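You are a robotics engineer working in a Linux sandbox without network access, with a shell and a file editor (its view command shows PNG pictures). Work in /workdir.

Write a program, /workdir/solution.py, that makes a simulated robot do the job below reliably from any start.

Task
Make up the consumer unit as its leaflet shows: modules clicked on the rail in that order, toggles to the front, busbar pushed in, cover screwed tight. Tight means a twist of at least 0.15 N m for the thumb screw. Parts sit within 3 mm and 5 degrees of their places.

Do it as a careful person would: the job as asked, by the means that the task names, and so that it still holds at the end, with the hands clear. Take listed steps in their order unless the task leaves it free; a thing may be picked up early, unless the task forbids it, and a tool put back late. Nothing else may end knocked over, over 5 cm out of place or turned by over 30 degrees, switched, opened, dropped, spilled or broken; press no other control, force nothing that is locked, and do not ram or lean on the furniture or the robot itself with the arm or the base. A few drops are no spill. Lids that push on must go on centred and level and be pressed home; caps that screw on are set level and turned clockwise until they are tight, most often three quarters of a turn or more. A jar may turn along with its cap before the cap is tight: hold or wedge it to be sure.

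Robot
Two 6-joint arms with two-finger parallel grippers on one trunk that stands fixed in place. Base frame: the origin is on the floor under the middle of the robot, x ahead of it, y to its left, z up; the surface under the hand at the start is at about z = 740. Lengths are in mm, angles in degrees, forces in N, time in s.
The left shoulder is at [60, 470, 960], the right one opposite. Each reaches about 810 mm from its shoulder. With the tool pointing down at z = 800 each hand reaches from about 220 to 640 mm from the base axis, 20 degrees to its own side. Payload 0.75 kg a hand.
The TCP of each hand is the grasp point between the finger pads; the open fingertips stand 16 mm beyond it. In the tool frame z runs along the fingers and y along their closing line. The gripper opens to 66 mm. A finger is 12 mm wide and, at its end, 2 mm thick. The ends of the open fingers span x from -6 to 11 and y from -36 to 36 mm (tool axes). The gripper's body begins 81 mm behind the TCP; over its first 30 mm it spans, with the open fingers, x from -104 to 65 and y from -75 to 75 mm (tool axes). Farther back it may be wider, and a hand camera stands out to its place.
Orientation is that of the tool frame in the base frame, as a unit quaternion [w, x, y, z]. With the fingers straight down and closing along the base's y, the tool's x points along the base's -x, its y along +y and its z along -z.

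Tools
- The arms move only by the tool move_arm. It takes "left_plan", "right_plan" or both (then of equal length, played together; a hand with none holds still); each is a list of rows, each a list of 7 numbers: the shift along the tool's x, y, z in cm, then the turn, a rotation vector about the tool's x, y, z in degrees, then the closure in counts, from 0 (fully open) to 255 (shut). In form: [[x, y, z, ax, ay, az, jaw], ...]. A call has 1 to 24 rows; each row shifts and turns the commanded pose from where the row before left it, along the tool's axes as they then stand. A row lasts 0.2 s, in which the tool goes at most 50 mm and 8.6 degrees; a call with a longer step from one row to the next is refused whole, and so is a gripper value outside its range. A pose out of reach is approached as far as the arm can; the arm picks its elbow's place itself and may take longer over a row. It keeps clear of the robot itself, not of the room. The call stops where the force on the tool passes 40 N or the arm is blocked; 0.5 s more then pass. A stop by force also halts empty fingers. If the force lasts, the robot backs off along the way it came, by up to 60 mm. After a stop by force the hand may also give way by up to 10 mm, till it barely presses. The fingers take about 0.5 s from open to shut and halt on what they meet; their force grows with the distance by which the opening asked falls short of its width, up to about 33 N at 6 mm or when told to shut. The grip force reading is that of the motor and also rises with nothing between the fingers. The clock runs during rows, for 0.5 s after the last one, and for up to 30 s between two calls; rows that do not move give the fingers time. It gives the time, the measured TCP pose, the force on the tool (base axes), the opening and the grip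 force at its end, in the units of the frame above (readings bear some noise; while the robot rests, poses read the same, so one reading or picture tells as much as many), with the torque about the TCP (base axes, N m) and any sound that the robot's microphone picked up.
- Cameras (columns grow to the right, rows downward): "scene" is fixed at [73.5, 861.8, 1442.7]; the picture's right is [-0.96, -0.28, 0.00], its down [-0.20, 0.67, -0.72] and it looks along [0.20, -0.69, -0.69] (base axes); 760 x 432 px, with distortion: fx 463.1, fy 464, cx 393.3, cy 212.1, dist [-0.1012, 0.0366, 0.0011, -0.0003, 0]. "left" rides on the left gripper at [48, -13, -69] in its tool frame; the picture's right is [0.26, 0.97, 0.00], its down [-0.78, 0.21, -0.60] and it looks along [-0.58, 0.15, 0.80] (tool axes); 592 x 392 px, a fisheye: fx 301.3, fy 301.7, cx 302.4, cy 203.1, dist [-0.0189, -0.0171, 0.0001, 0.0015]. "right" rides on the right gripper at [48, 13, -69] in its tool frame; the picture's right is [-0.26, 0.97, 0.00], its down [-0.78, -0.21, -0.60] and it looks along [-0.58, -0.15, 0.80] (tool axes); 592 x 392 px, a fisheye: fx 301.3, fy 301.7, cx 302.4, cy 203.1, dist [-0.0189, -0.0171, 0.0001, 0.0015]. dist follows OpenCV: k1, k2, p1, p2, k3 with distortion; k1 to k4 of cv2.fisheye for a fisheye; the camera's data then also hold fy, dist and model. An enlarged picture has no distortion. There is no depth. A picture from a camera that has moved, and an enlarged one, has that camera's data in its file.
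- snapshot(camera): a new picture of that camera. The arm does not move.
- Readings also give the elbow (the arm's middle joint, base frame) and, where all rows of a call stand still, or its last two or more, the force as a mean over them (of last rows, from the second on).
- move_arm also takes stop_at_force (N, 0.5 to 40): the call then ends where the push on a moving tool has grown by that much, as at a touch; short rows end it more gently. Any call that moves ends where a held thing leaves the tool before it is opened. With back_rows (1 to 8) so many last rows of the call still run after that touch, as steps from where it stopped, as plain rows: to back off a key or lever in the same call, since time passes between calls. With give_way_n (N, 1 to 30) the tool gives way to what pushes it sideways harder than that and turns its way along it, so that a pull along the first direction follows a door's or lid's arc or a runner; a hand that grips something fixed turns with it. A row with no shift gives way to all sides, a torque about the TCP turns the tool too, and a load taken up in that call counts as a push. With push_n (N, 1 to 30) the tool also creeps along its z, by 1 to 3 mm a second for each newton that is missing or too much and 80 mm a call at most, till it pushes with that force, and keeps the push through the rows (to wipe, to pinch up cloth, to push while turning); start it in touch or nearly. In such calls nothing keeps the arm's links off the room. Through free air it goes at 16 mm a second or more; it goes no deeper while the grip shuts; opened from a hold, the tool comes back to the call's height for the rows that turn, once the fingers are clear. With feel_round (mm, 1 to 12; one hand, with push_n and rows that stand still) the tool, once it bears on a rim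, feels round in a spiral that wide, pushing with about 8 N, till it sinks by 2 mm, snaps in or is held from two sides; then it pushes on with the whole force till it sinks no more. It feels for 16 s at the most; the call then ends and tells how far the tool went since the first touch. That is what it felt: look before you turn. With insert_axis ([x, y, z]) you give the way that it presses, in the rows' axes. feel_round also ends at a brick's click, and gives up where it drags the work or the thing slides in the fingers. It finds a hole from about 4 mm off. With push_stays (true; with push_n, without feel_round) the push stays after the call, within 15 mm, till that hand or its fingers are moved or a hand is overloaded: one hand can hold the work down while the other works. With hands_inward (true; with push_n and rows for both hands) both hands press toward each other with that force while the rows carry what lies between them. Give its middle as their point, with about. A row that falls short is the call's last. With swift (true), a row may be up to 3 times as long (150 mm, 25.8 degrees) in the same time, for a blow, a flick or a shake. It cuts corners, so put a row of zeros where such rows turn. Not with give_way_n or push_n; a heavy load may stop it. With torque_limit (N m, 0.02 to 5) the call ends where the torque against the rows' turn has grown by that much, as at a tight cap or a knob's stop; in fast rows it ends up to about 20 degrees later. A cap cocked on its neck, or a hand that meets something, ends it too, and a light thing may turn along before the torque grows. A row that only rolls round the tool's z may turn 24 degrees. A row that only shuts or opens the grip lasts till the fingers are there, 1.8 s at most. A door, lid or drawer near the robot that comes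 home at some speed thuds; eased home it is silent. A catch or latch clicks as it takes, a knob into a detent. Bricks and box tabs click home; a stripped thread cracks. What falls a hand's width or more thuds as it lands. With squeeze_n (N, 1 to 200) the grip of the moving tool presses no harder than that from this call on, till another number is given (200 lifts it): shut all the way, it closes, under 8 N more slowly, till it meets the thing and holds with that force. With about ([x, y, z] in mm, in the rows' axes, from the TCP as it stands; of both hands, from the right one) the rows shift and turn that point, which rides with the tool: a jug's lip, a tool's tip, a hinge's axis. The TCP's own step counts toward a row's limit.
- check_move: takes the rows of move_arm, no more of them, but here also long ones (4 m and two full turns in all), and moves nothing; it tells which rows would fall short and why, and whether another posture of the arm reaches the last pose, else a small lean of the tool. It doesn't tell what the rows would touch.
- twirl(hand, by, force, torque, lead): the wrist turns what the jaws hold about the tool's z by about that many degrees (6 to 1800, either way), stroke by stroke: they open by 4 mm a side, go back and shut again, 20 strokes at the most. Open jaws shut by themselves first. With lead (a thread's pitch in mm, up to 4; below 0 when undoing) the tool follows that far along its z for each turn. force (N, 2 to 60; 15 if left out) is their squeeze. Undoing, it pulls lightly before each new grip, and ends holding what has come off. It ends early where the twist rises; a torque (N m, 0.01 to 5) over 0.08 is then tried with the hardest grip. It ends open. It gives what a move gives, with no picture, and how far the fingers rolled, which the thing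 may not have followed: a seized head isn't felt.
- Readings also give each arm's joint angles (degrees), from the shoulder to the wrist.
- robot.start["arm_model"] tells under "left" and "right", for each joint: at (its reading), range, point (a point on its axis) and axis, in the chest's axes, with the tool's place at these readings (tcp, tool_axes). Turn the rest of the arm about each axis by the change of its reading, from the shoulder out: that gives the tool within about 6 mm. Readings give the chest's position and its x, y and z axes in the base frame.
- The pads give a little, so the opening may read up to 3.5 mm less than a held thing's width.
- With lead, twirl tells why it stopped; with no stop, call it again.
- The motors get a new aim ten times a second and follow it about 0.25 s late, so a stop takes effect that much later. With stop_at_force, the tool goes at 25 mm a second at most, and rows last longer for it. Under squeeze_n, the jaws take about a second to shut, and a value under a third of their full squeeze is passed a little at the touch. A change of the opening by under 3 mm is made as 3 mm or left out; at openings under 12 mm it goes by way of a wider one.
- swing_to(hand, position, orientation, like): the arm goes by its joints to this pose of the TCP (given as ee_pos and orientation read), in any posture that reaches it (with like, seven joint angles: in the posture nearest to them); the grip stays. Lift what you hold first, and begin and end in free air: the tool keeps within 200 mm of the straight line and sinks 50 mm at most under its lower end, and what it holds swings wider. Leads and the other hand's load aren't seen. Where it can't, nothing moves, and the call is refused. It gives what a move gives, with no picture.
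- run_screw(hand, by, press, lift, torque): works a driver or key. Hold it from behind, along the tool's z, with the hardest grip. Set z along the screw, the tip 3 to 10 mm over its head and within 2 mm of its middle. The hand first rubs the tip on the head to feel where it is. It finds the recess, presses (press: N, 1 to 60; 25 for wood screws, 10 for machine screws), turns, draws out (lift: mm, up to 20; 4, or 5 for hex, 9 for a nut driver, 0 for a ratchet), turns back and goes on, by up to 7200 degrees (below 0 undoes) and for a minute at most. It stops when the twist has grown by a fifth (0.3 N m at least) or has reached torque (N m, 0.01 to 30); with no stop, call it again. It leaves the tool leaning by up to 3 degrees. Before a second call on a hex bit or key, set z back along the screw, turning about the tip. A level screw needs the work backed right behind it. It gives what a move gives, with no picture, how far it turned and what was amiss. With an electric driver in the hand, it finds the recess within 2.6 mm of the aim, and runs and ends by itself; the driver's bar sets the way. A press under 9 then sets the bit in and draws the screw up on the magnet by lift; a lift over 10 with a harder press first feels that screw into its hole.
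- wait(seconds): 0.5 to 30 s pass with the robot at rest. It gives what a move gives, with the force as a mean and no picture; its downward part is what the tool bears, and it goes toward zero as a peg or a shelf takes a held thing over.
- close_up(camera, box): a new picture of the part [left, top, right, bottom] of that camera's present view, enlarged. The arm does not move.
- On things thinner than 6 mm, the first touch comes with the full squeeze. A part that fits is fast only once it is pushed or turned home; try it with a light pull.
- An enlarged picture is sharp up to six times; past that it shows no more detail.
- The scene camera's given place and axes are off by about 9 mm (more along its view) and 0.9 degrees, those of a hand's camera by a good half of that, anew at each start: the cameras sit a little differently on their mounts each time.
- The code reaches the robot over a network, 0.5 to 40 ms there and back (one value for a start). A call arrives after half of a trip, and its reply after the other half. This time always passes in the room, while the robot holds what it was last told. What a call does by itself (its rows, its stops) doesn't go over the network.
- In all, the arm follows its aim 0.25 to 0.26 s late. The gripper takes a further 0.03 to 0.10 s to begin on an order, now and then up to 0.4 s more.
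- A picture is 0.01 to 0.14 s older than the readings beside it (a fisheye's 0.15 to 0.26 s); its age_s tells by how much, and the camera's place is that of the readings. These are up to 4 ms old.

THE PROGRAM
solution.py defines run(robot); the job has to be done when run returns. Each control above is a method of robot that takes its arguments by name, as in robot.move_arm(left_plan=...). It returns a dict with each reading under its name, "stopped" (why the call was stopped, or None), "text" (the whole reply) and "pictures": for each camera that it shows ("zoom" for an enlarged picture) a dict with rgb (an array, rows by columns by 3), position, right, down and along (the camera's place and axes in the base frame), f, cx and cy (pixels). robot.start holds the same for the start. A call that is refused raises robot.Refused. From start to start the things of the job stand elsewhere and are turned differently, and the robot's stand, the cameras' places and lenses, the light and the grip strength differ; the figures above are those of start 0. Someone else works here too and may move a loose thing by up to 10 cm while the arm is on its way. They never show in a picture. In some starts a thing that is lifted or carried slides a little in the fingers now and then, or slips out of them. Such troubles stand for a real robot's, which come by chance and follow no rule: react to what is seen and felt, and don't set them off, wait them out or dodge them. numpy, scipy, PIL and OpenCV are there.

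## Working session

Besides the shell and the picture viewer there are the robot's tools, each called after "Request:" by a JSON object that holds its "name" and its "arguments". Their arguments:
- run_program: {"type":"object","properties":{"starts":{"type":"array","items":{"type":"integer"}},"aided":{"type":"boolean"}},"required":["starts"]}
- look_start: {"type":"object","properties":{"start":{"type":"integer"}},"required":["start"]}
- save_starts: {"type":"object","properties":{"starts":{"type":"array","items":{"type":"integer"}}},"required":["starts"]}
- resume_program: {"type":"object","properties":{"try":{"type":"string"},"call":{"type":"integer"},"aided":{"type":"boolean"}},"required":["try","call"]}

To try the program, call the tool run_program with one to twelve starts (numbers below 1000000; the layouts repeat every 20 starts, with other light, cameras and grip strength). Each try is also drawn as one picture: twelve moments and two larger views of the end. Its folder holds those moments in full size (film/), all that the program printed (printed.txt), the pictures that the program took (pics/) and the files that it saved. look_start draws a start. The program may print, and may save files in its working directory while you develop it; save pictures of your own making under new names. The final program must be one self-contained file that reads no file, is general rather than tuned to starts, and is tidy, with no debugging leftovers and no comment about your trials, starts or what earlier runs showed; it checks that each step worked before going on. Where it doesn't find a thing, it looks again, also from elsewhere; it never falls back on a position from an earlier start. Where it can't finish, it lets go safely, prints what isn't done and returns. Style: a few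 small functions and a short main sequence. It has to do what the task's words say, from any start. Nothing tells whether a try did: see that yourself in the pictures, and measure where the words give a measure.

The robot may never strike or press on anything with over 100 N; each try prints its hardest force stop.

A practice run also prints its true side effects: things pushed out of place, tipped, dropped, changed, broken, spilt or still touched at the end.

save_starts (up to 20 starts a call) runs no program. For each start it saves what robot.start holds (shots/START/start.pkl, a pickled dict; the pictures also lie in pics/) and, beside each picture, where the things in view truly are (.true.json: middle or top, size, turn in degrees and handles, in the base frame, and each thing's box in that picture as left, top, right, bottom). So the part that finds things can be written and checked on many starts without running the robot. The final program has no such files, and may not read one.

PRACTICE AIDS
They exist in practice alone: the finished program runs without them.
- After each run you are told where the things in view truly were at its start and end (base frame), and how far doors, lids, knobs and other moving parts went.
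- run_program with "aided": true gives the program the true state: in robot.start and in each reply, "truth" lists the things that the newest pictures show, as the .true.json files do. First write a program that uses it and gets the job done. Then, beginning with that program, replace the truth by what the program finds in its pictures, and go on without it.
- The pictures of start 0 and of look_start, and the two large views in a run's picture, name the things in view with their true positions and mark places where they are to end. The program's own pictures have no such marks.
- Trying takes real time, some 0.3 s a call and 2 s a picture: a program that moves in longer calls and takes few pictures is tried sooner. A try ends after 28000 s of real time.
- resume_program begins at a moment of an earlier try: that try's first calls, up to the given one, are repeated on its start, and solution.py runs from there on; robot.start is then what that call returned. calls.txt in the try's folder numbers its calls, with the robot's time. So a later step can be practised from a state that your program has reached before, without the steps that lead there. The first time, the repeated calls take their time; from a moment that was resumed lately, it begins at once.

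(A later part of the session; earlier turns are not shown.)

Request:
{"name": "run_program", "arguments": {"starts": [200,201,203,204,206,209,212,214,215,216,218,219], "aided": true}}

```text
start 200: the program ran to its end; ended at 881 s after 427 calls; force stops 0; side effects: none; picture: runs/046_start200/film.png
truly, at the start (base frame, mm): consumer unit middle [303.0, 163.0, 779.0], turned -91.0 degrees; comb busbar middle [453.0, 191.0, 756.0], turned -91.0 degrees; unit cover middle [317.0, 448.0, 778.0], turned -91.0 degrees; red main switch middle [406.0, -28.0, 785.0], turned -91.0 degrees; black trip switch middle [270.0, -77.0, 785.0], turned -91.0 degrees; blue breaker middle [404.0, -138.0, 785.0], turned -91.0 degrees; yellow breaker middle [403.0, -233.0, 785.0], turned -91.0 degrees; blue breaker middle [269.0, -187.0, 785.0], turned -91.0 degrees; green breaker middle [405.0, -88.0, 785.0], turned -91.0 degrees; yellow breaker middle [271.0, -17.0, 785.0], turned -91.0 degrees; green breaker middle [269.0, -137.0, 785.0], turned -91.0 degrees; blank module middle [404.0, -188.0, 781.0], turned -91.0 degrees; thumb screw middle [447.0, 86.0, 765.0], turned -91.0 degrees; thumb screw middle [471.0, 34.0, 760.0], turned -124.0 degrees; consumer unit kit board middle [333.0, 163.0, 751.0], turned -91.0 degrees; consumer unit leaflet middle [649.0, 110.0, 873.0], turned -89.0 degrees
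truly, at the end (base frame, mm): consumer unit middle [303.0, 163.0, 779.0], turned -91.0 degrees; comb busbar middle [454.0, 191.0, 756.0], turned -91.0 degrees; unit cover middle [317.0, 448.0, 778.0], turned -91.0 degrees; red main switch middle [319.0, 244.0, 799.0], turned -91.0 degrees; black trip switch middle [319.0, 208.0, 799.0], turned -91.0 degrees; blue breaker middle [318.0, 181.0, 799.0], turned -90.0 degrees; yellow breaker middle [324.0, 9.0, 772.0], turned 115.0 degrees; blue breaker middle [269.0, -187.0, 785.0], turned -91.0 degrees; green breaker middle [405.0, -88.0, 785.0], turned -91.0 degrees; yellow breaker middle [318.0, 163.0, 799.0], turned -91.0 degrees; green breaker middle [269.0, -137.0, 785.0], turned -91.0 degrees; blank module middle [404.0, -188.0, 781.0], turned -91.0 degrees; thumb screw middle [447.0, 86.0, 765.0], turned -91.0 degrees; thumb screw middle [470.0, 35.0, 760.0], turned 147.0 degrees; consumer unit kit board middle [333.0, 163.0, 751.0], turned -91.0 degrees; wax tin middle [430.0, 785.0, 749.0], turned -90.0 degrees
Trouble: let go on purpose.
Trouble: let go on purpose.
Trouble: let go on purpose.
Trouble: the left arm was stopped: stopped in row 6 (left hand): the held thing left the tool; the commanded pose is now the measured one.
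Trouble: let go on purpose.
Trouble: let go on purpose.
CAP click the blue module on

start 201: the program ran to its end; ended at 910 s after 413 calls; force stops 0; side effects: ways breaker2 is still touched; picture: runs/046_start201/film.png
truly, at the start (base frame, mm): consumer unit middle [361.0, 275.0, 779.0], turned -90.0 degrees; comb busbar middle [521.0, 337.0, 756.0], turned -90.0 degrees; unit cover middle [372.0, 560.0, 778.0], turned -90.0 degrees; red main switch middle [465.0, 85.0, 785.0], turned -90.0 degrees; black trip switch middle [311.0, -134.0, 767.0], turned -114.0 degrees; blue breaker middle [465.0, -25.0, 785.0], turned -90.0 degrees; yellow breaker middle [464.0, -120.0, 785.0], turned -90.0 degrees; blue breaker middle [329.0, -75.0, 785.0], turned -90.0 degrees; green breaker middle [465.0, 25.0, 785.0], turned -90.0 degrees; yellow breaker middle [330.0, 95.0, 785.0], turned -90.0 degrees; green breaker middle [330.0, -25.0, 785.0], turned -90.0 degrees; blank module middle [464.0, -75.0, 781.0], turned -90.0 degrees; thumb screw middle [505.0, 200.0, 765.0], turned -90.0 degrees; consumer unit kit board middle [391.0, 275.0, 751.0], turned -90.0 degrees; consumer unit leaflet middle [675.0, 270.0, 873.0], turned -85.0 degrees
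truly, at the end (base frame, mm): consumer unit middle [361.0, 275.0, 779.0], turned -90.0 degrees; comb busbar middle [521.0, 337.0, 756.0], turned -90.0 degrees; unit cover middle [372.0, 560.0, 778.0], turned -90.0 degrees; red main switch middle [376.0, 356.0, 799.0], turned -90.0 degrees; black trip switch middle [376.0, 320.0, 799.0], turned -90.0 degrees; blue breaker middle [376.0, 293.0, 799.0], turned -90.0 degrees; yellow breaker middle [376.0, 275.0, 799.0], turned -90.0 degrees; blue breaker middle [210.0, 22.0, 777.0], turned -107.0 degrees; green breaker middle [465.0, 25.0, 785.0], turned -90.0 degrees; yellow breaker middle [330.0, 95.0, 785.0], turned -90.0 degrees; green breaker middle [330.0, -25.0, 785.0], turned -90.0 degrees; blank module middle [466.0, -68.0, 782.0], turned -90.0 degrees; thumb screw middle [506.0, 200.0, 765.0], turned -90.0 degrees; thumb screw middle [506.0, 147.0, 765.0], turned -90.0 degrees; wax tin middle [480.0, 835.0, 749.0], turned -90.0 degrees; brown mailer right inner wall middle [353.0, 909.0, 741.0], turned to 0.0 degrees (shut 90.0, open 0.0)
truly, parts that move: brown mailer right inner wall turns from 90 (shut) to 0 (open) degrees: 0 at the start, 0 to 0 on the way, 0 at the end
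Trouble: let go on purpose.
Trouble: let go on purpose.
Trouble: let go on purpose.
Trouble: let go on purpose.
Trouble: let go on purpose.
Trouble: no blue part was found.
CAP click the blue module on

start 203: the program ran to its end; ended at 880 s after 422 calls; force stops 0; side effects: none; picture: runs/046_start203/film.png
truly, at the start (base frame, mm): consumer unit middle [332.0, 316.0, 779.0], turned -90.0 degrees; comb busbar middle [463.0, 350.0, 756.0], turned -90.0 degrees; unit cover middle [322.0, 604.0, 778.0], turned -90.0 degrees; red main switch middle [420.0, 130.0, 785.0], turned -90.0 degrees; black trip switch middle [285.0, 79.0, 785.0], turned -90.0 degrees; blue breaker middle [420.0, 20.0, 785.0], turned -90.0 degrees; yellow breaker middle [421.0, -75.0, 785.0], turned -90.0 degrees; blue breaker middle [285.0, -31.0, 785.0], turned -90.0 degrees; green breaker middle [420.0, 70.0, 785.0], turned -90.0 degrees; yellow breaker middle [284.0, 139.0, 785.0], turned -90.0 degrees; green breaker middle [285.0, 19.0, 785.0], turned -90.0 degrees; blank module middle [420.0, -30.0, 781.0], turned -90.0 degrees; thumb screw middle [459.0, 245.0, 765.0], turned -90.0 degrees; thumb screw middle [459.0, 192.0, 765.0], turned -90.0 degrees; consumer unit leaflet middle [622.0, 383.0, 873.0], turned -89.0 degrees; consumer unit kit board middle [343.0, 319.0, 751.0], turned -90.0 degrees
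truly, at the end (base frame, mm): consumer unit middle [333.0, 316.0, 779.0], turned -90.0 degrees; comb busbar middle [463.0, 350.0, 756.0], turned -90.0 degrees; unit cover middle [322.0, 604.0, 778.0], turned -90.0 degrees; red main switch middle [347.0, 397.0, 799.0], turned -90.0 degrees; black trip switch middle [347.0, 361.0, 799.0], turned -90.0 degrees; blue breaker middle [202.0, 299.0, 785.0], turned -1.0 degrees; yellow breaker middle [348.0, 316.0, 799.0], turned -89.0 degrees; blue breaker middle [347.0, 334.0, 799.0], turned -90.0 degrees; green breaker middle [420.0, 69.0, 785.0], turned -90.0 degrees; yellow breaker middle [285.0, 139.0, 785.0], turned -90.0 degrees; green breaker middle [285.0, 19.0, 785.0], turned -90.0 degrees; blank module middle [421.0, -30.0, 781.0], turned -90.0 degrees; thumb screw middle [459.0, 245.0, 765.0], turned -90.0 degrees; thumb screw middle [459.0, 192.0, 765.0], turned -90.0 degrees; consumer unit kit board middle [343.0, 319.0, 751.0], turned -90.0 degrees
Trouble: let go on purpose.
Trouble: let go on purpose.
Trouble: the blue part is not where it was.
Trouble: let go on purpose.
CAP click the blue module on

start 204: the program ran to its end; ended at 882 s after 359 calls; force stops 0; side effects: none; picture: runs/046_start204/film.png
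truly, at the start (base frame, mm): consumer unit middle [298.0, 173.0, 779.0], turned -88.0 degrees; comb busbar middle [447.0, 207.0, 756.0], turned -88.0 degrees; unit cover middle [300.0, 458.0, 778.0], turned -88.0 degrees; red main switch middle [409.0, -14.0, 785.0], turned -88.0 degrees; black trip switch middle [275.0, -68.0, 785.0], turned -88.0 degrees; blue breaker middle [412.0, -124.0, 785.0], turned -88.0 degrees; yellow breaker middle [415.0, -219.0, 785.0], turned -88.0 degrees; blue breaker middle [279.0, -178.0, 785.0], turned -88.0 degrees; green breaker middle [411.0, -74.0, 785.0], turned -88.0 degrees; yellow breaker middle [274.0, -8.0, 785.0], turned -88.0 degrees; green breaker middle [277.0, -128.0, 785.0], turned -88.0 degrees; blank module middle [414.0, -174.0, 781.0], turned -88.0 degrees; thumb screw middle [445.0, 102.0, 765.0], turned -88.0 degrees; thumb screw middle [447.0, 49.0, 765.0], turned -88.0 degrees; consumer unit leaflet middle [620.0, 227.0, 873.0], turned -86.0 degrees; consumer unit kit board middle [328.0, 173.0, 751.0], turned -88.0 degrees
truly, at the end (base frame, mm): consumer unit middle [298.0, 173.0, 779.0], turned -88.0 degrees; comb busbar middle [447.0, 207.0, 756.0], turned -88.0 degrees; unit cover middle [300.0, 458.0, 778.0], turned -88.0 degrees; red main switch middle [311.0, 254.0, 799.0], turned -88.0 degrees; black trip switch middle [312.0, 218.0, 799.0], turned -88.0 degrees; blue breaker middle [328.0, -33.0, 786.0], turned 96.0 degrees; yellow breaker middle [415.0, -219.0, 785.0], turned -88.0 degrees; blue breaker middle [209.0, -77.0, 790.0], turned -172.0 degrees; green breaker middle [411.0, -74.0, 785.0], turned -88.0 degrees; yellow breaker middle [274.0, -8.0, 785.0], turned -88.0 degrees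; green breaker middle [277.0, -127.0, 785.0], turned -88.0 degrees; blank module middle [414.0, -174.0, 781.0], turned -88.0 degrees; thumb screw middle [445.0, 102.0, 765.0], turned -88.0 degrees; thumb screw middle [447.0, 49.0, 765.0], turned -88.0 degrees; wax tin middle [430.0, 785.0, 749.0], turned -90.0 degrees
truly, parts that move: brown mailer right inner wall turns from 90 (shut) to 0 (open) degrees: 0 at the start, 0 to 0 on the way, 0 at the end
Trouble: let go on purpose.
Trouble: let go on purpose.
Trouble: let go on purpose.
Trouble: no blue part was found.
CAP click the blue module on

start 206: the program ran to its end; ended at 880 s after 466 calls; force stops 0; side effects: none; picture: runs/046_start206/film.png
truly, at the start (base frame, mm): consumer unit middle [298.0, 120.0, 779.0], turned -90.0 degrees; comb busbar middle [448.0, 150.0, 756.0], turned -90.0 degrees; unit cover middle [308.0, 405.0, 778.0], turned -90.0 degrees; red main switch middle [317.0, -286.0, 767.0], turned -65.0 degrees; black trip switch middle [268.0, -120.0, 785.0], turned -90.0 degrees; blue breaker middle [403.0, -180.0, 785.0], turned -90.0 degrees; yellow breaker middle [403.0, -275.0, 785.0], turned -90.0 degrees; blue breaker middle [268.0, -230.0, 785.0], turned -90.0 degrees; green breaker middle [403.0, -130.0, 785.0], turned -90.0 degrees; yellow breaker middle [268.0, -60.0, 785.0], turned -90.0 degrees; green breaker middle [268.0, -180.0, 785.0], turned -90.0 degrees; blank module middle [403.0, -230.0, 781.0], turned -90.0 degrees; thumb screw middle [443.0, 45.0, 765.0], turned -90.0 degrees; thumb screw middle [443.0, -8.0, 765.0], turned -90.0 degrees; consumer unit kit board middle [328.0, 120.0, 751.0], turned -90.0 degrees; consumer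 unit leaflet middle [640.0, 36.0, 873.0], turned -84.0 degrees
truly, at the end (base frame, mm): consumer unit middle [298.0, 121.0, 779.0], turned -90.0 degrees; comb busbar middle [448.0, 150.0, 756.0], turned -90.0 degrees; unit cover middle [308.0, 405.0, 778.0], turned -90.0 degrees; red main switch middle [313.0, 202.0, 799.0], turned -90.0 degrees; black trip switch middle [313.0, 167.0, 799.0], turned -90.0 degrees; blue breaker middle [312.0, 140.0, 799.0], turned -90.0 degrees; yellow breaker middle [205.0, -80.0, 785.0], turned -179.0 degrees; blue breaker middle [313.0, 103.0, 799.0], turned -90.0 degrees; green breaker middle [357.0, -17.0, 785.0], turned 90.0 degrees; yellow breaker middle [313.0, 122.0, 799.0], turned -89.0 degrees; green breaker middle [267.0, -180.0, 785.0], turned -91.0 degrees; blank module middle [403.0, -230.0, 781.0], turned -90.0 degrees; thumb screw middle [443.0, 45.0, 765.0], turned -90.0 degrees; thumb screw middle [443.0, -8.0, 765.0], turned -90.0 degrees; consumer unit kit board middle [328.0, 120.0, 751.0], turned -90.0 degrees; consumer unit leaflet middle [640.0, 36.0, 873.0], turned -84.0 degrees
truly, parts that move: brown mailer right inner wall turns from 90 (shut) to 0 (open) degrees: 0 at the start, 0 to 0 on the way, 0 at the end
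Trouble: let go on purpose.
Trouble: let go on purpose.
Trouble: let go on purpose.
Trouble: the right arm was stopped: stopped in row 6 (right hand): the held thing left the tool; the commanded pose is now the measured one.
Trouble: let go on purpose.
Trouble: the left arm was stopped: stopped in row 7 (left hand): the held thing left the tool; the commanded pose is now the measured one.
CAP click the green module on

start 209: the program ran to its end; ended at 908 s after 350 calls; force stops 0; side effects: ways breaker2 on the floor; picture: runs/046_start209/film.png
truly, at the start (base frame, mm): consumer unit middle [398.0, 268.0, 779.0], turned -92.0 degrees; comb busbar middle [529.0, 301.0, 756.0], turned -83.0 degrees; unit cover middle [419.0, 553.0, 778.0], turned -92.0 degrees; red main switch middle [569.0, -60.0, 766.0], turned -2.0 degrees; black trip switch middle [513.0, 74.0, 785.0], turned -92.0 degrees; blue breaker middle [491.0, -36.0, 785.0], turned -92.0 degrees; yellow breaker middle [487.0, -130.0, 785.0], turned -92.0 degrees; blue breaker middle [354.0, -80.0, 785.0], turned -92.0 degrees; green breaker middle [493.0, 14.0, 785.0], turned -92.0 degrees; yellow breaker middle [361.0, 90.0, 785.0], turned -92.0 degrees; green breaker middle [356.0, -30.0, 785.0], turned -92.0 degrees; blank module middle [489.0, -85.0, 781.0], turned -92.0 degrees; thumb screw middle [540.0, 188.0, 765.0], turned -92.0 degrees; thumb screw middle [538.0, 135.0, 765.0], turned -92.0 degrees; consumer unit kit board middle [428.0, 267.0, 751.0], turned -92.0 degrees; consumer unit leaflet middle [742.0, 269.0, 873.0], turned -90.0 degrees
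truly, at the end (base frame, mm): consumer unit middle [398.0, 268.0, 779.0], turned -92.0 degrees; comb busbar middle [529.0, 301.0, 756.0], turned -83.0 degrees; unit cover middle [419.0, 553.0, 778.0], turned -92.0 degrees; red main switch middle [416.0, 349.0, 799.0], turned -92.0 degrees; black trip switch middle [415.0, 313.0, 799.0], turned -92.0 degrees; blue breaker middle [304.0, 70.0, 784.0], turned 180.0 degrees; yellow breaker middle [487.0, -130.0, 785.0], turned -92.0 degrees; blue breaker middle [222.0, 411.0, 9.0], turned 41.0 degrees; green breaker middle [493.0, 14.0, 785.0], turned -92.0 degrees; yellow breaker middle [361.0, 90.0, 785.0], turned -92.0 degrees; green breaker middle [356.0, -30.0, 785.0], turned -92.0 degrees; blank module middle [489.0, -85.0, 781.0], turned -92.0 degrees; thumb screw middle [540.0, 188.0, 765.0], turned -92.0 degrees; thumb screw middle [538.0, 135.0, 765.0], turned -92.0 degrees; consumer unit kit board middle [428.0, 267.0, 751.0], turned -92.0 degrees
truly, parts that move: brown mailer right inner wall turns from 90 (shut) to 0 (open) degrees: 0 at the start, 0 to 0 on the way, 0 at the end
Trouble: let go on purpose.
Trouble: let go on purpose.
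Trouble: no blue part was found.
CAP click the blue module on

start 212: the program ran to its end; ended at 881 s after 405 calls; force stops 0; side effects: none; picture: runs/046_start212/film.png
truly, at the start (base frame, mm): consumer unit middle [339.0, 244.0, 779.0], turned -90.0 degrees; comb busbar middle [489.0, 273.0, 756.0], turned -90.0 degrees; unit cover middle [351.0, 529.0, 778.0], turned -90.0 degrees; red main switch middle [443.0, 53.0, 785.0], turned -90.0 degrees; black trip switch middle [308.0, 4.0, 785.0], turned -90.0 degrees; blue breaker middle [443.0, -57.0, 785.0], turned -90.0 degrees; yellow breaker middle [442.0, -152.0, 785.0], turned -90.0 degrees; blue breaker middle [308.0, -106.0, 785.0], turned -90.0 degrees; green breaker middle [443.0, -7.0, 785.0], turned -90.0 degrees; yellow breaker middle [308.0, 64.0, 785.0], turned -90.0 degrees; green breaker middle [308.0, -56.0, 785.0], turned -90.0 degrees; blank module middle [443.0, -107.0, 781.0], turned -90.0 degrees; thumb screw middle [484.0, 168.0, 765.0], turned -90.0 degrees; thumb screw middle [484.0, 115.0, 765.0], turned -90.0 degrees; consumer unit kit board middle [369.0, 244.0, 751.0], turned -90.0 degrees; consumer unit leaflet middle [657.0, 330.0, 873.0], turned -86.0 degrees
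truly, at the end (base frame, mm): consumer unit middle [339.0, 244.0, 779.0], turned -90.0 degrees; comb busbar middle [490.0, 273.0, 756.0], turned -90.0 degrees; unit cover middle [414.0, 523.0, 778.0], turned -90.0 degrees; red main switch middle [355.0, 325.0, 799.0], turned -90.0 degrees; black trip switch middle [355.0, 289.0, 799.0], turned -90.0 degrees; blue breaker middle [243.0, 65.0, 785.0], turned -180.0 degrees; yellow breaker middle [367.0, -40.0, 784.0], turned -154.0 degrees; blue breaker middle [355.0, 262.0, 799.0], turned -90.0 degrees; green breaker middle [443.0, -7.0, 785.0], turned -90.0 degrees; yellow breaker middle [262.0, 208.0, 794.0], turned -90.0 degrees; green breaker middle [307.0, -56.0, 785.0], turned -90.0 degrees; blank module middle [443.0, -107.0, 781.0], turned -90.0 degrees; thumb screw middle [484.0, 168.0, 765.0], turned -90.0 degrees; thumb screw middle [484.0, 115.0, 765.0], turned -90.0 degrees; consumer unit kit board middle [369.0, 244.0, 751.0], turned -90.0 degrees
truly, parts that move: brown mailer right inner wall turns from 90 (shut) to 0 (open) degrees: 0 at the start, 0 to 0 on the way, 0 at the end
Trouble: let go on purpose.
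Trouble: let go on purpose.
Trouble: the black part is not where it was.
Trouble: let go on purpose.
Trouble: let go on purpose.
Trouble: let go on purpose.
Trouble: let go on purpose.
CAP click the yellow module on

start 214: the program ran to its end; ended at 911 s after 390 calls; force stops 1, the hardest at 42 N; side effects: none; picture: runs/046_start214/film.png
truly, at the start (base frame, mm): consumer unit middle [356.0, 165.0, 779.0], turned -89.0 degrees; comb busbar middle [505.0, 199.0, 756.0], turned -89.0 degrees; unit cover middle [360.0, 451.0, 778.0], turned -89.0 degrees; red main switch middle [465.0, -22.0, 785.0], turned -89.0 degrees; black trip switch middle [331.0, -75.0, 785.0], turned -89.0 degrees; blue breaker middle [467.0, -132.0, 785.0], turned -89.0 degrees; yellow breaker middle [469.0, -227.0, 785.0], turned -89.0 degrees; blue breaker middle [333.0, -185.0, 785.0], turned -89.0 degrees; green breaker middle [466.0, -82.0, 785.0], turned -89.0 degrees; yellow breaker middle [330.0, -15.0, 785.0], turned -89.0 degrees; green breaker middle [332.0, -135.0, 785.0], turned -89.0 degrees; blank module middle [468.0, -182.0, 781.0], turned -89.0 degrees; thumb screw middle [502.0, 94.0, 765.0], turned -89.0 degrees; thumb screw middle [504.0, 9.0, 760.0], turned 170.0 degrees; consumer unit kit board middle [386.0, 166.0, 751.0], turned -89.0 degrees; consumer unit leaflet middle [700.0, 81.0, 873.0], turned -91.0 degrees
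truly, at the end (base frame, mm): consumer unit middle [356.0, 166.0, 779.0], turned -89.0 degrees; comb busbar middle [505.0, 199.0, 756.0], turned -89.0 degrees; unit cover middle [360.0, 451.0, 778.0], turned -89.0 degrees; red main switch middle [369.0, 247.0, 799.0], turned -88.0 degrees; black trip switch middle [370.0, 211.0, 799.0], turned -89.0 degrees; blue breaker middle [371.0, 184.0, 799.0], turned -89.0 degrees; yellow breaker middle [285.0, -54.0, 767.0], turned 9.0 degrees; blue breaker middle [329.0, -171.0, 787.0], turned -89.0 degrees; green breaker middle [467.0, -82.0, 785.0], turned -89.0 degrees; yellow breaker middle [394.0, 129.0, 799.0], turned -90.0 degrees; green breaker middle [332.0, -135.0, 785.0], turned -89.0 degrees; blank module middle [468.0, -182.0, 781.0], turned -89.0 degrees; thumb screw middle [503.0, 94.0, 765.0], turned -89.0 degrees; thumb screw middle [504.0, 10.0, 761.0], turned 79.0 degrees; consumer unit kit board middle [386.0, 166.0, 751.0], turned -89.0 degrees; consumer unit leaflet middle [700.0, 81.0, 873.0], turned -91.0 degrees
truly, parts that move: brown mailer right inner wall turns from 90 (shut) to 0 (open) degrees: 0 at the start, 0 to 0 on the way, 0 at the end
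Trouble: let go on purpose.
Trouble: let go on purpose.
Trouble: let go on purpose.
Trouble: the left arm was stopped: stopped in row 2 (left hand): the force on the tool passed its limit at 42 N (the readings are from after the stop); the commanded pose is now the measured one.
Trouble: let go on purpose.
CAP click the yellow module on

start 215: the program ran to its end; ended at 884 s after 429 calls; force stops 0; side effects: none; picture: runs/046_start215/film.png
truly, at the start (base frame, mm): consumer unit middle [300.0, 360.0, 779.0], turned -90.0 degrees; comb busbar middle [450.0, 391.0, 756.0], turned -90.0 degrees; unit cover middle [308.0, 645.0, 778.0], turned -90.0 degrees; red main switch middle [406.0, 171.0, 785.0], turned -90.0 degrees; black trip switch middle [272.0, 120.0, 785.0], turned -90.0 degrees; blue breaker middle [407.0, 61.0, 785.0], turned -90.0 degrees; yellow breaker middle [408.0, -34.0, 785.0], turned -90.0 degrees; blue breaker middle [272.0, 10.0, 785.0], turned -90.0 degrees; green breaker middle [407.0, 111.0, 785.0], turned -90.0 degrees; yellow breaker middle [271.0, 180.0, 785.0], turned -90.0 degrees; green breaker middle [272.0, 60.0, 785.0], turned -90.0 degrees; blank module middle [407.0, 11.0, 781.0], turned -90.0 degrees; thumb screw middle [445.0, 286.0, 765.0], turned -90.0 degrees; thumb screw middle [446.0, 233.0, 765.0], turned -90.0 degrees; consumer unit kit board middle [330.0, 360.0, 751.0], turned -90.0 degrees; consumer unit leaflet middle [625.0, 239.0, 873.0], turned -86.0 degrees
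truly, at the end (base frame, mm): consumer unit middle [300.0, 360.0, 779.0], turned -90.0 degrees; comb busbar middle [450.0, 391.0, 756.0], turned -90.0 degrees; unit cover middle [308.0, 645.0, 778.0], turned -90.0 degrees; red main switch middle [314.0, 441.0, 799.0], turned -89.0 degrees; black trip switch middle [315.0, 405.0, 799.0], turned -89.0 degrees; blue breaker middle [315.0, 378.0, 799.0], turned -89.0 degrees; yellow breaker middle [326.0, -35.0, 764.0], turned 137.0 degrees; blue breaker middle [315.0, 342.0, 799.0], turned -90.0 degrees; green breaker middle [351.0, 191.0, 766.0], turned 4.0 degrees; yellow breaker middle [315.0, 360.0, 799.0], turned -89.0 degrees; green breaker middle [315.0, 324.0, 799.0], turned -90.0 degrees; blank module middle [407.0, 11.0, 781.0], turned -92.0 degrees; thumb screw middle [445.0, 286.0, 765.0], turned -90.0 degrees; thumb screw middle [446.0, 233.0, 765.0], turned -90.0 degrees; consumer unit kit board middle [330.0, 360.0, 751.0], turned -90.0 degrees
truly, parts that move: brown mailer right inner wall turns from 90 (shut) to 0 (open) degrees: 0 at the start, 0 to 0 on the way, 0 at the end
Trouble: let go on purpose.
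Trouble: let go on purpose.
Trouble: let go on purpose.
Trouble: let go on purpose.
Trouble: let go on purpose.
Trouble: let go on purpose.
CAP click the yellow module on

start 216: the program ran to its end; ended at 884 s after 467 calls; force stops 0; side effects: ways breaker4 is still touched; picture: runs/046_start216/film.png
truly, at the start (base frame, mm): consumer unit middle [290.0, 117.0, 779.0], turned -89.0 degrees; comb busbar middle [439.0, 150.0, 756.0], turned -89.0 degrees; unit cover middle [294.0, 402.0, 778.0], turned -89.0 degrees; red main switch middle [398.0, -71.0, 785.0], turned -89.0 degrees; black trip switch middle [264.0, -124.0, 785.0], turned -89.0 degrees; blue breaker middle [401.0, -181.0, 785.0], turned -89.0 degrees; yellow breaker middle [403.0, -276.0, 785.0], turned -89.0 degrees; blue breaker middle [267.0, -234.0, 785.0], turned -89.0 degrees; green breaker middle [400.0, -131.0, 785.0], turned -89.0 degrees; yellow breaker middle [263.0, -64.0, 785.0], turned -89.0 degrees; green breaker middle [266.0, -184.0, 785.0], turned -89.0 degrees; blank module middle [402.0, -231.0, 781.0], turned -89.0 degrees; thumb screw middle [436.0, 45.0, 765.0], turned -89.0 degrees; thumb screw middle [437.0, -8.0, 765.0], turned -89.0 degrees; consumer unit kit board middle [320.0, 117.0, 751.0], turned -89.0 degrees; consumer unit leaflet middle [637.0, 57.0, 873.0], turned -98.0 degrees
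truly, at the end (base frame, mm): consumer unit middle [290.0, 117.0, 779.0], turned -89.0 degrees; comb busbar middle [439.0, 150.0, 756.0], turned -89.0 degrees; unit cover middle [294.0, 402.0, 778.0], turned -89.0 degrees; red main switch middle [303.0, 199.0, 799.0], turned -89.0 degrees; black trip switch middle [304.0, 163.0, 799.0], turned -89.0 degrees; blue breaker middle [305.0, 100.0, 799.0], turned -89.0 degrees; yellow breaker middle [305.0, 118.0, 799.0], turned -89.0 degrees; blue breaker middle [304.0, 136.0, 799.0], turned -89.0 degrees; green breaker middle [306.0, 82.0, 799.0], turned -89.0 degrees; yellow breaker middle [306.0, 64.0, 800.0], turned -89.0 degrees; green breaker middle [266.0, -184.0, 785.0], turned -89.0 degrees; blank module middle [402.0, -231.0, 781.0], turned -89.0 degrees; thumb screw middle [436.0, 45.0, 765.0], turned -89.0 degrees; thumb screw middle [437.0, -8.0, 765.0], turned -89.0 degrees; consumer unit kit board middle [320.0, 118.0, 751.0], turned -89.0 degrees; consumer unit leaflet middle [637.0, 57.0, 873.0], turned -98.0 degrees
Trouble: let go on purpose.
Trouble: let go on purpose.
Trouble: let go on purpose.
Trouble: let go on purpose.
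Trouble: let go on purpose.
Trouble: let go on purpose.
CAP click the yellow module on

start 218: the program ran to its end; ended at 881 s after 431 calls; force stops 0; side effects: none; picture: runs/046_start218/film.png
truly, at the start (base frame, mm): consumer unit middle [337.0, 132.0, 779.0], turned -91.0 degrees; comb busbar middle [486.0, 184.0, 756.0], turned 69.0 degrees; unit cover middle [352.0, 417.0, 778.0], turned -91.0 degrees; red main switch middle [440.0, -60.0, 785.0], turned -91.0 degrees; black trip switch middle [304.0, -108.0, 785.0], turned -91.0 degrees; blue breaker middle [438.0, -170.0, 785.0], turned -91.0 degrees; yellow breaker middle [437.0, -265.0, 785.0], turned -91.0 degrees; blue breaker middle [302.0, -218.0, 785.0], turned -91.0 degrees; green breaker middle [439.0, -120.0, 785.0], turned -91.0 degrees; yellow breaker middle [305.0, -48.0, 785.0], turned -91.0 degrees; green breaker middle [303.0, -168.0, 785.0], turned -91.0 degrees; blank module middle [437.0, -220.0, 781.0], turned -91.0 degrees; thumb screw middle [481.0, 55.0, 765.0], turned -91.0 degrees; thumb screw middle [481.0, 2.0, 765.0], turned -91.0 degrees; consumer unit kit board middle [367.0, 131.0, 751.0], turned -91.0 degrees; consumer unit leaflet middle [675.0, 169.0, 873.0], turned -85.0 degrees
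truly, at the end (base frame, mm): consumer unit middle [338.0, 132.0, 779.0], turned -91.0 degrees; comb busbar middle [486.0, 185.0, 756.0], turned 69.0 degrees; unit cover middle [352.0, 417.0, 778.0], turned -91.0 degrees; red main switch middle [354.0, 213.0, 799.0], turned -91.0 degrees; black trip switch middle [353.0, 177.0, 799.0], turned -91.0 degrees; blue breaker middle [353.0, 150.0, 799.0], turned -91.0 degrees; yellow breaker middle [353.0, 132.0, 799.0], turned -91.0 degrees; blue breaker middle [352.0, 114.0, 799.0], turned -91.0 degrees; green breaker middle [439.0, -119.0, 785.0], turned -91.0 degrees; yellow breaker middle [305.0, -48.0, 785.0], turned -91.0 degrees; green breaker middle [303.0, -167.0, 785.0], turned -91.0 degrees; blank module middle [437.0, -219.0, 781.0], turned -91.0 degrees; thumb screw middle [481.0, 55.0, 765.0], turned -91.0 degrees; thumb screw middle [481.0, 2.0, 765.0], turned -91.0 degrees; consumer unit kit board middle [368.0, 132.0, 751.0], turned -91.0 degrees; consumer unit leaflet middle [675.0, 169.0, 873.0], turned -85.0 degrees
Trouble: let go on purpose.
Trouble: let go on purpose.
Trouble: let go on purpose.
Trouble: let go on purpose.
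Trouble: no way to grip the blue part was found.
Trouble: the left arm was stopped: stopped in row 6 (left hand): the held thing left the tool; the commanded pose is now the measured one.
CAP click the green module on

start 219: the program ran to its end; ended at 881 s after 464 calls; force stops 0; side effects: none; picture: runs/046_start219/film.png
truly, at the start (base frame, mm): consumer unit middle [292.0, 330.0, 779.0], turned -90.0 degrees; comb busbar middle [442.0, 360.0, 756.0], turned -90.0 degrees; unit cover middle [301.0, 615.0, 778.0], turned -90.0 degrees; red main switch middle [398.0, 140.0, 785.0], turned -90.0 degrees; black trip switch middle [263.0, 90.0, 785.0], turned -90.0 degrees; blue breaker middle [399.0, 30.0, 785.0], turned -90.0 degrees; yellow breaker middle [399.0, -65.0, 785.0], turned -90.0 degrees; blue breaker middle [264.0, -20.0, 785.0], turned -90.0 degrees; green breaker middle [398.0, 80.0, 785.0], turned -90.0 degrees; yellow breaker middle [263.0, 150.0, 785.0], turned -90.0 degrees; green breaker middle [264.0, 30.0, 785.0], turned -90.0 degrees; blank module middle [399.0, -20.0, 781.0], turned -90.0 degrees; thumb screw middle [438.0, 255.0, 765.0], turned -90.0 degrees; thumb screw middle [438.0, 202.0, 765.0], turned -90.0 degrees; consumer unit kit board middle [322.0, 330.0, 751.0], turned -90.0 degrees; consumer unit leaflet middle [650.0, 337.0, 873.0], turned -99.0 degrees
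truly, at the end (base frame, mm): consumer unit middle [292.0, 331.0, 779.0], turned -90.0 degrees; comb busbar middle [442.0, 361.0, 756.0], turned -90.0 degrees; unit cover middle [301.0, 615.0, 778.0], turned -90.0 degrees; red main switch middle [307.0, 412.0, 799.0], turned -90.0 degrees; black trip switch middle [307.0, 376.0, 799.0], turned -89.0 degrees; blue breaker middle [307.0, 349.0, 799.0], turned -90.0 degrees; yellow breaker middle [307.0, 332.0, 799.0], turned -90.0 degrees; blue breaker middle [307.0, 313.0, 799.0], turned -90.0 degrees; green breaker middle [307.0, 295.0, 799.0], turned -90.0 degrees; yellow breaker middle [307.0, 277.0, 799.0], turned -90.0 degrees; green breaker middle [332.0, 150.0, 785.0], turned -179.0 degrees; blank module middle [399.0, -19.0, 781.0], turned -90.0 degrees; thumb screw middle [438.0, 256.0, 765.0], turned -90.0 degrees; thumb screw middle [438.0, 203.0, 765.0], turned -90.0 degrees; consumer unit kit board middle [322.0, 330.0, 751.0], turned -90.0 degrees; consumer unit leaflet middle [650.0, 337.0, 873.0], turned -99.0 degrees
Trouble: let go on purpose.
Trouble: let go on purpose.
Trouble: let go on purpose.
Trouble: let go on purpose.
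Trouble: let go on purpose.
CAP click the green module on
```

```bash
cd /workdir; ls; ls src; wc -l src/*.py; cat solution.py | head -30; ls runs | tail -20
```

```text
build.py
dev
old
pics
runs
shots
solution.py
src
start0
stub.py
tmp
__pycache__
arm.py
bench.py
calib.py
dbg.py
detect.py
exp.py
geo.py
head.txt
job.py
parts.py
plan.py
vis.py
   274 src/arm.py
   240 src/bench.py
    65 src/calib.py
    74 src/dbg.py
   207 src/detect.py
    73 src/exp.py
    80 src/geo.py
   483 src/job.py
   225 src/parts.py
   108 src/plan.py
   190 src/vis.py
  2019 total
import sys; sys.path.insert(0,'/workdir/src')
from exp import *
def run(robot): clumsy(robot,880)
043_start117
043_start118
043_start119
043_start120
043_start121
043_start122
043_start123
045_start119
046_start200
046_start201
046_start203
046_start204
046_start206
046_start209
046_start212
046_start214
046_start215
046_start216
046_start218
046_start219
```

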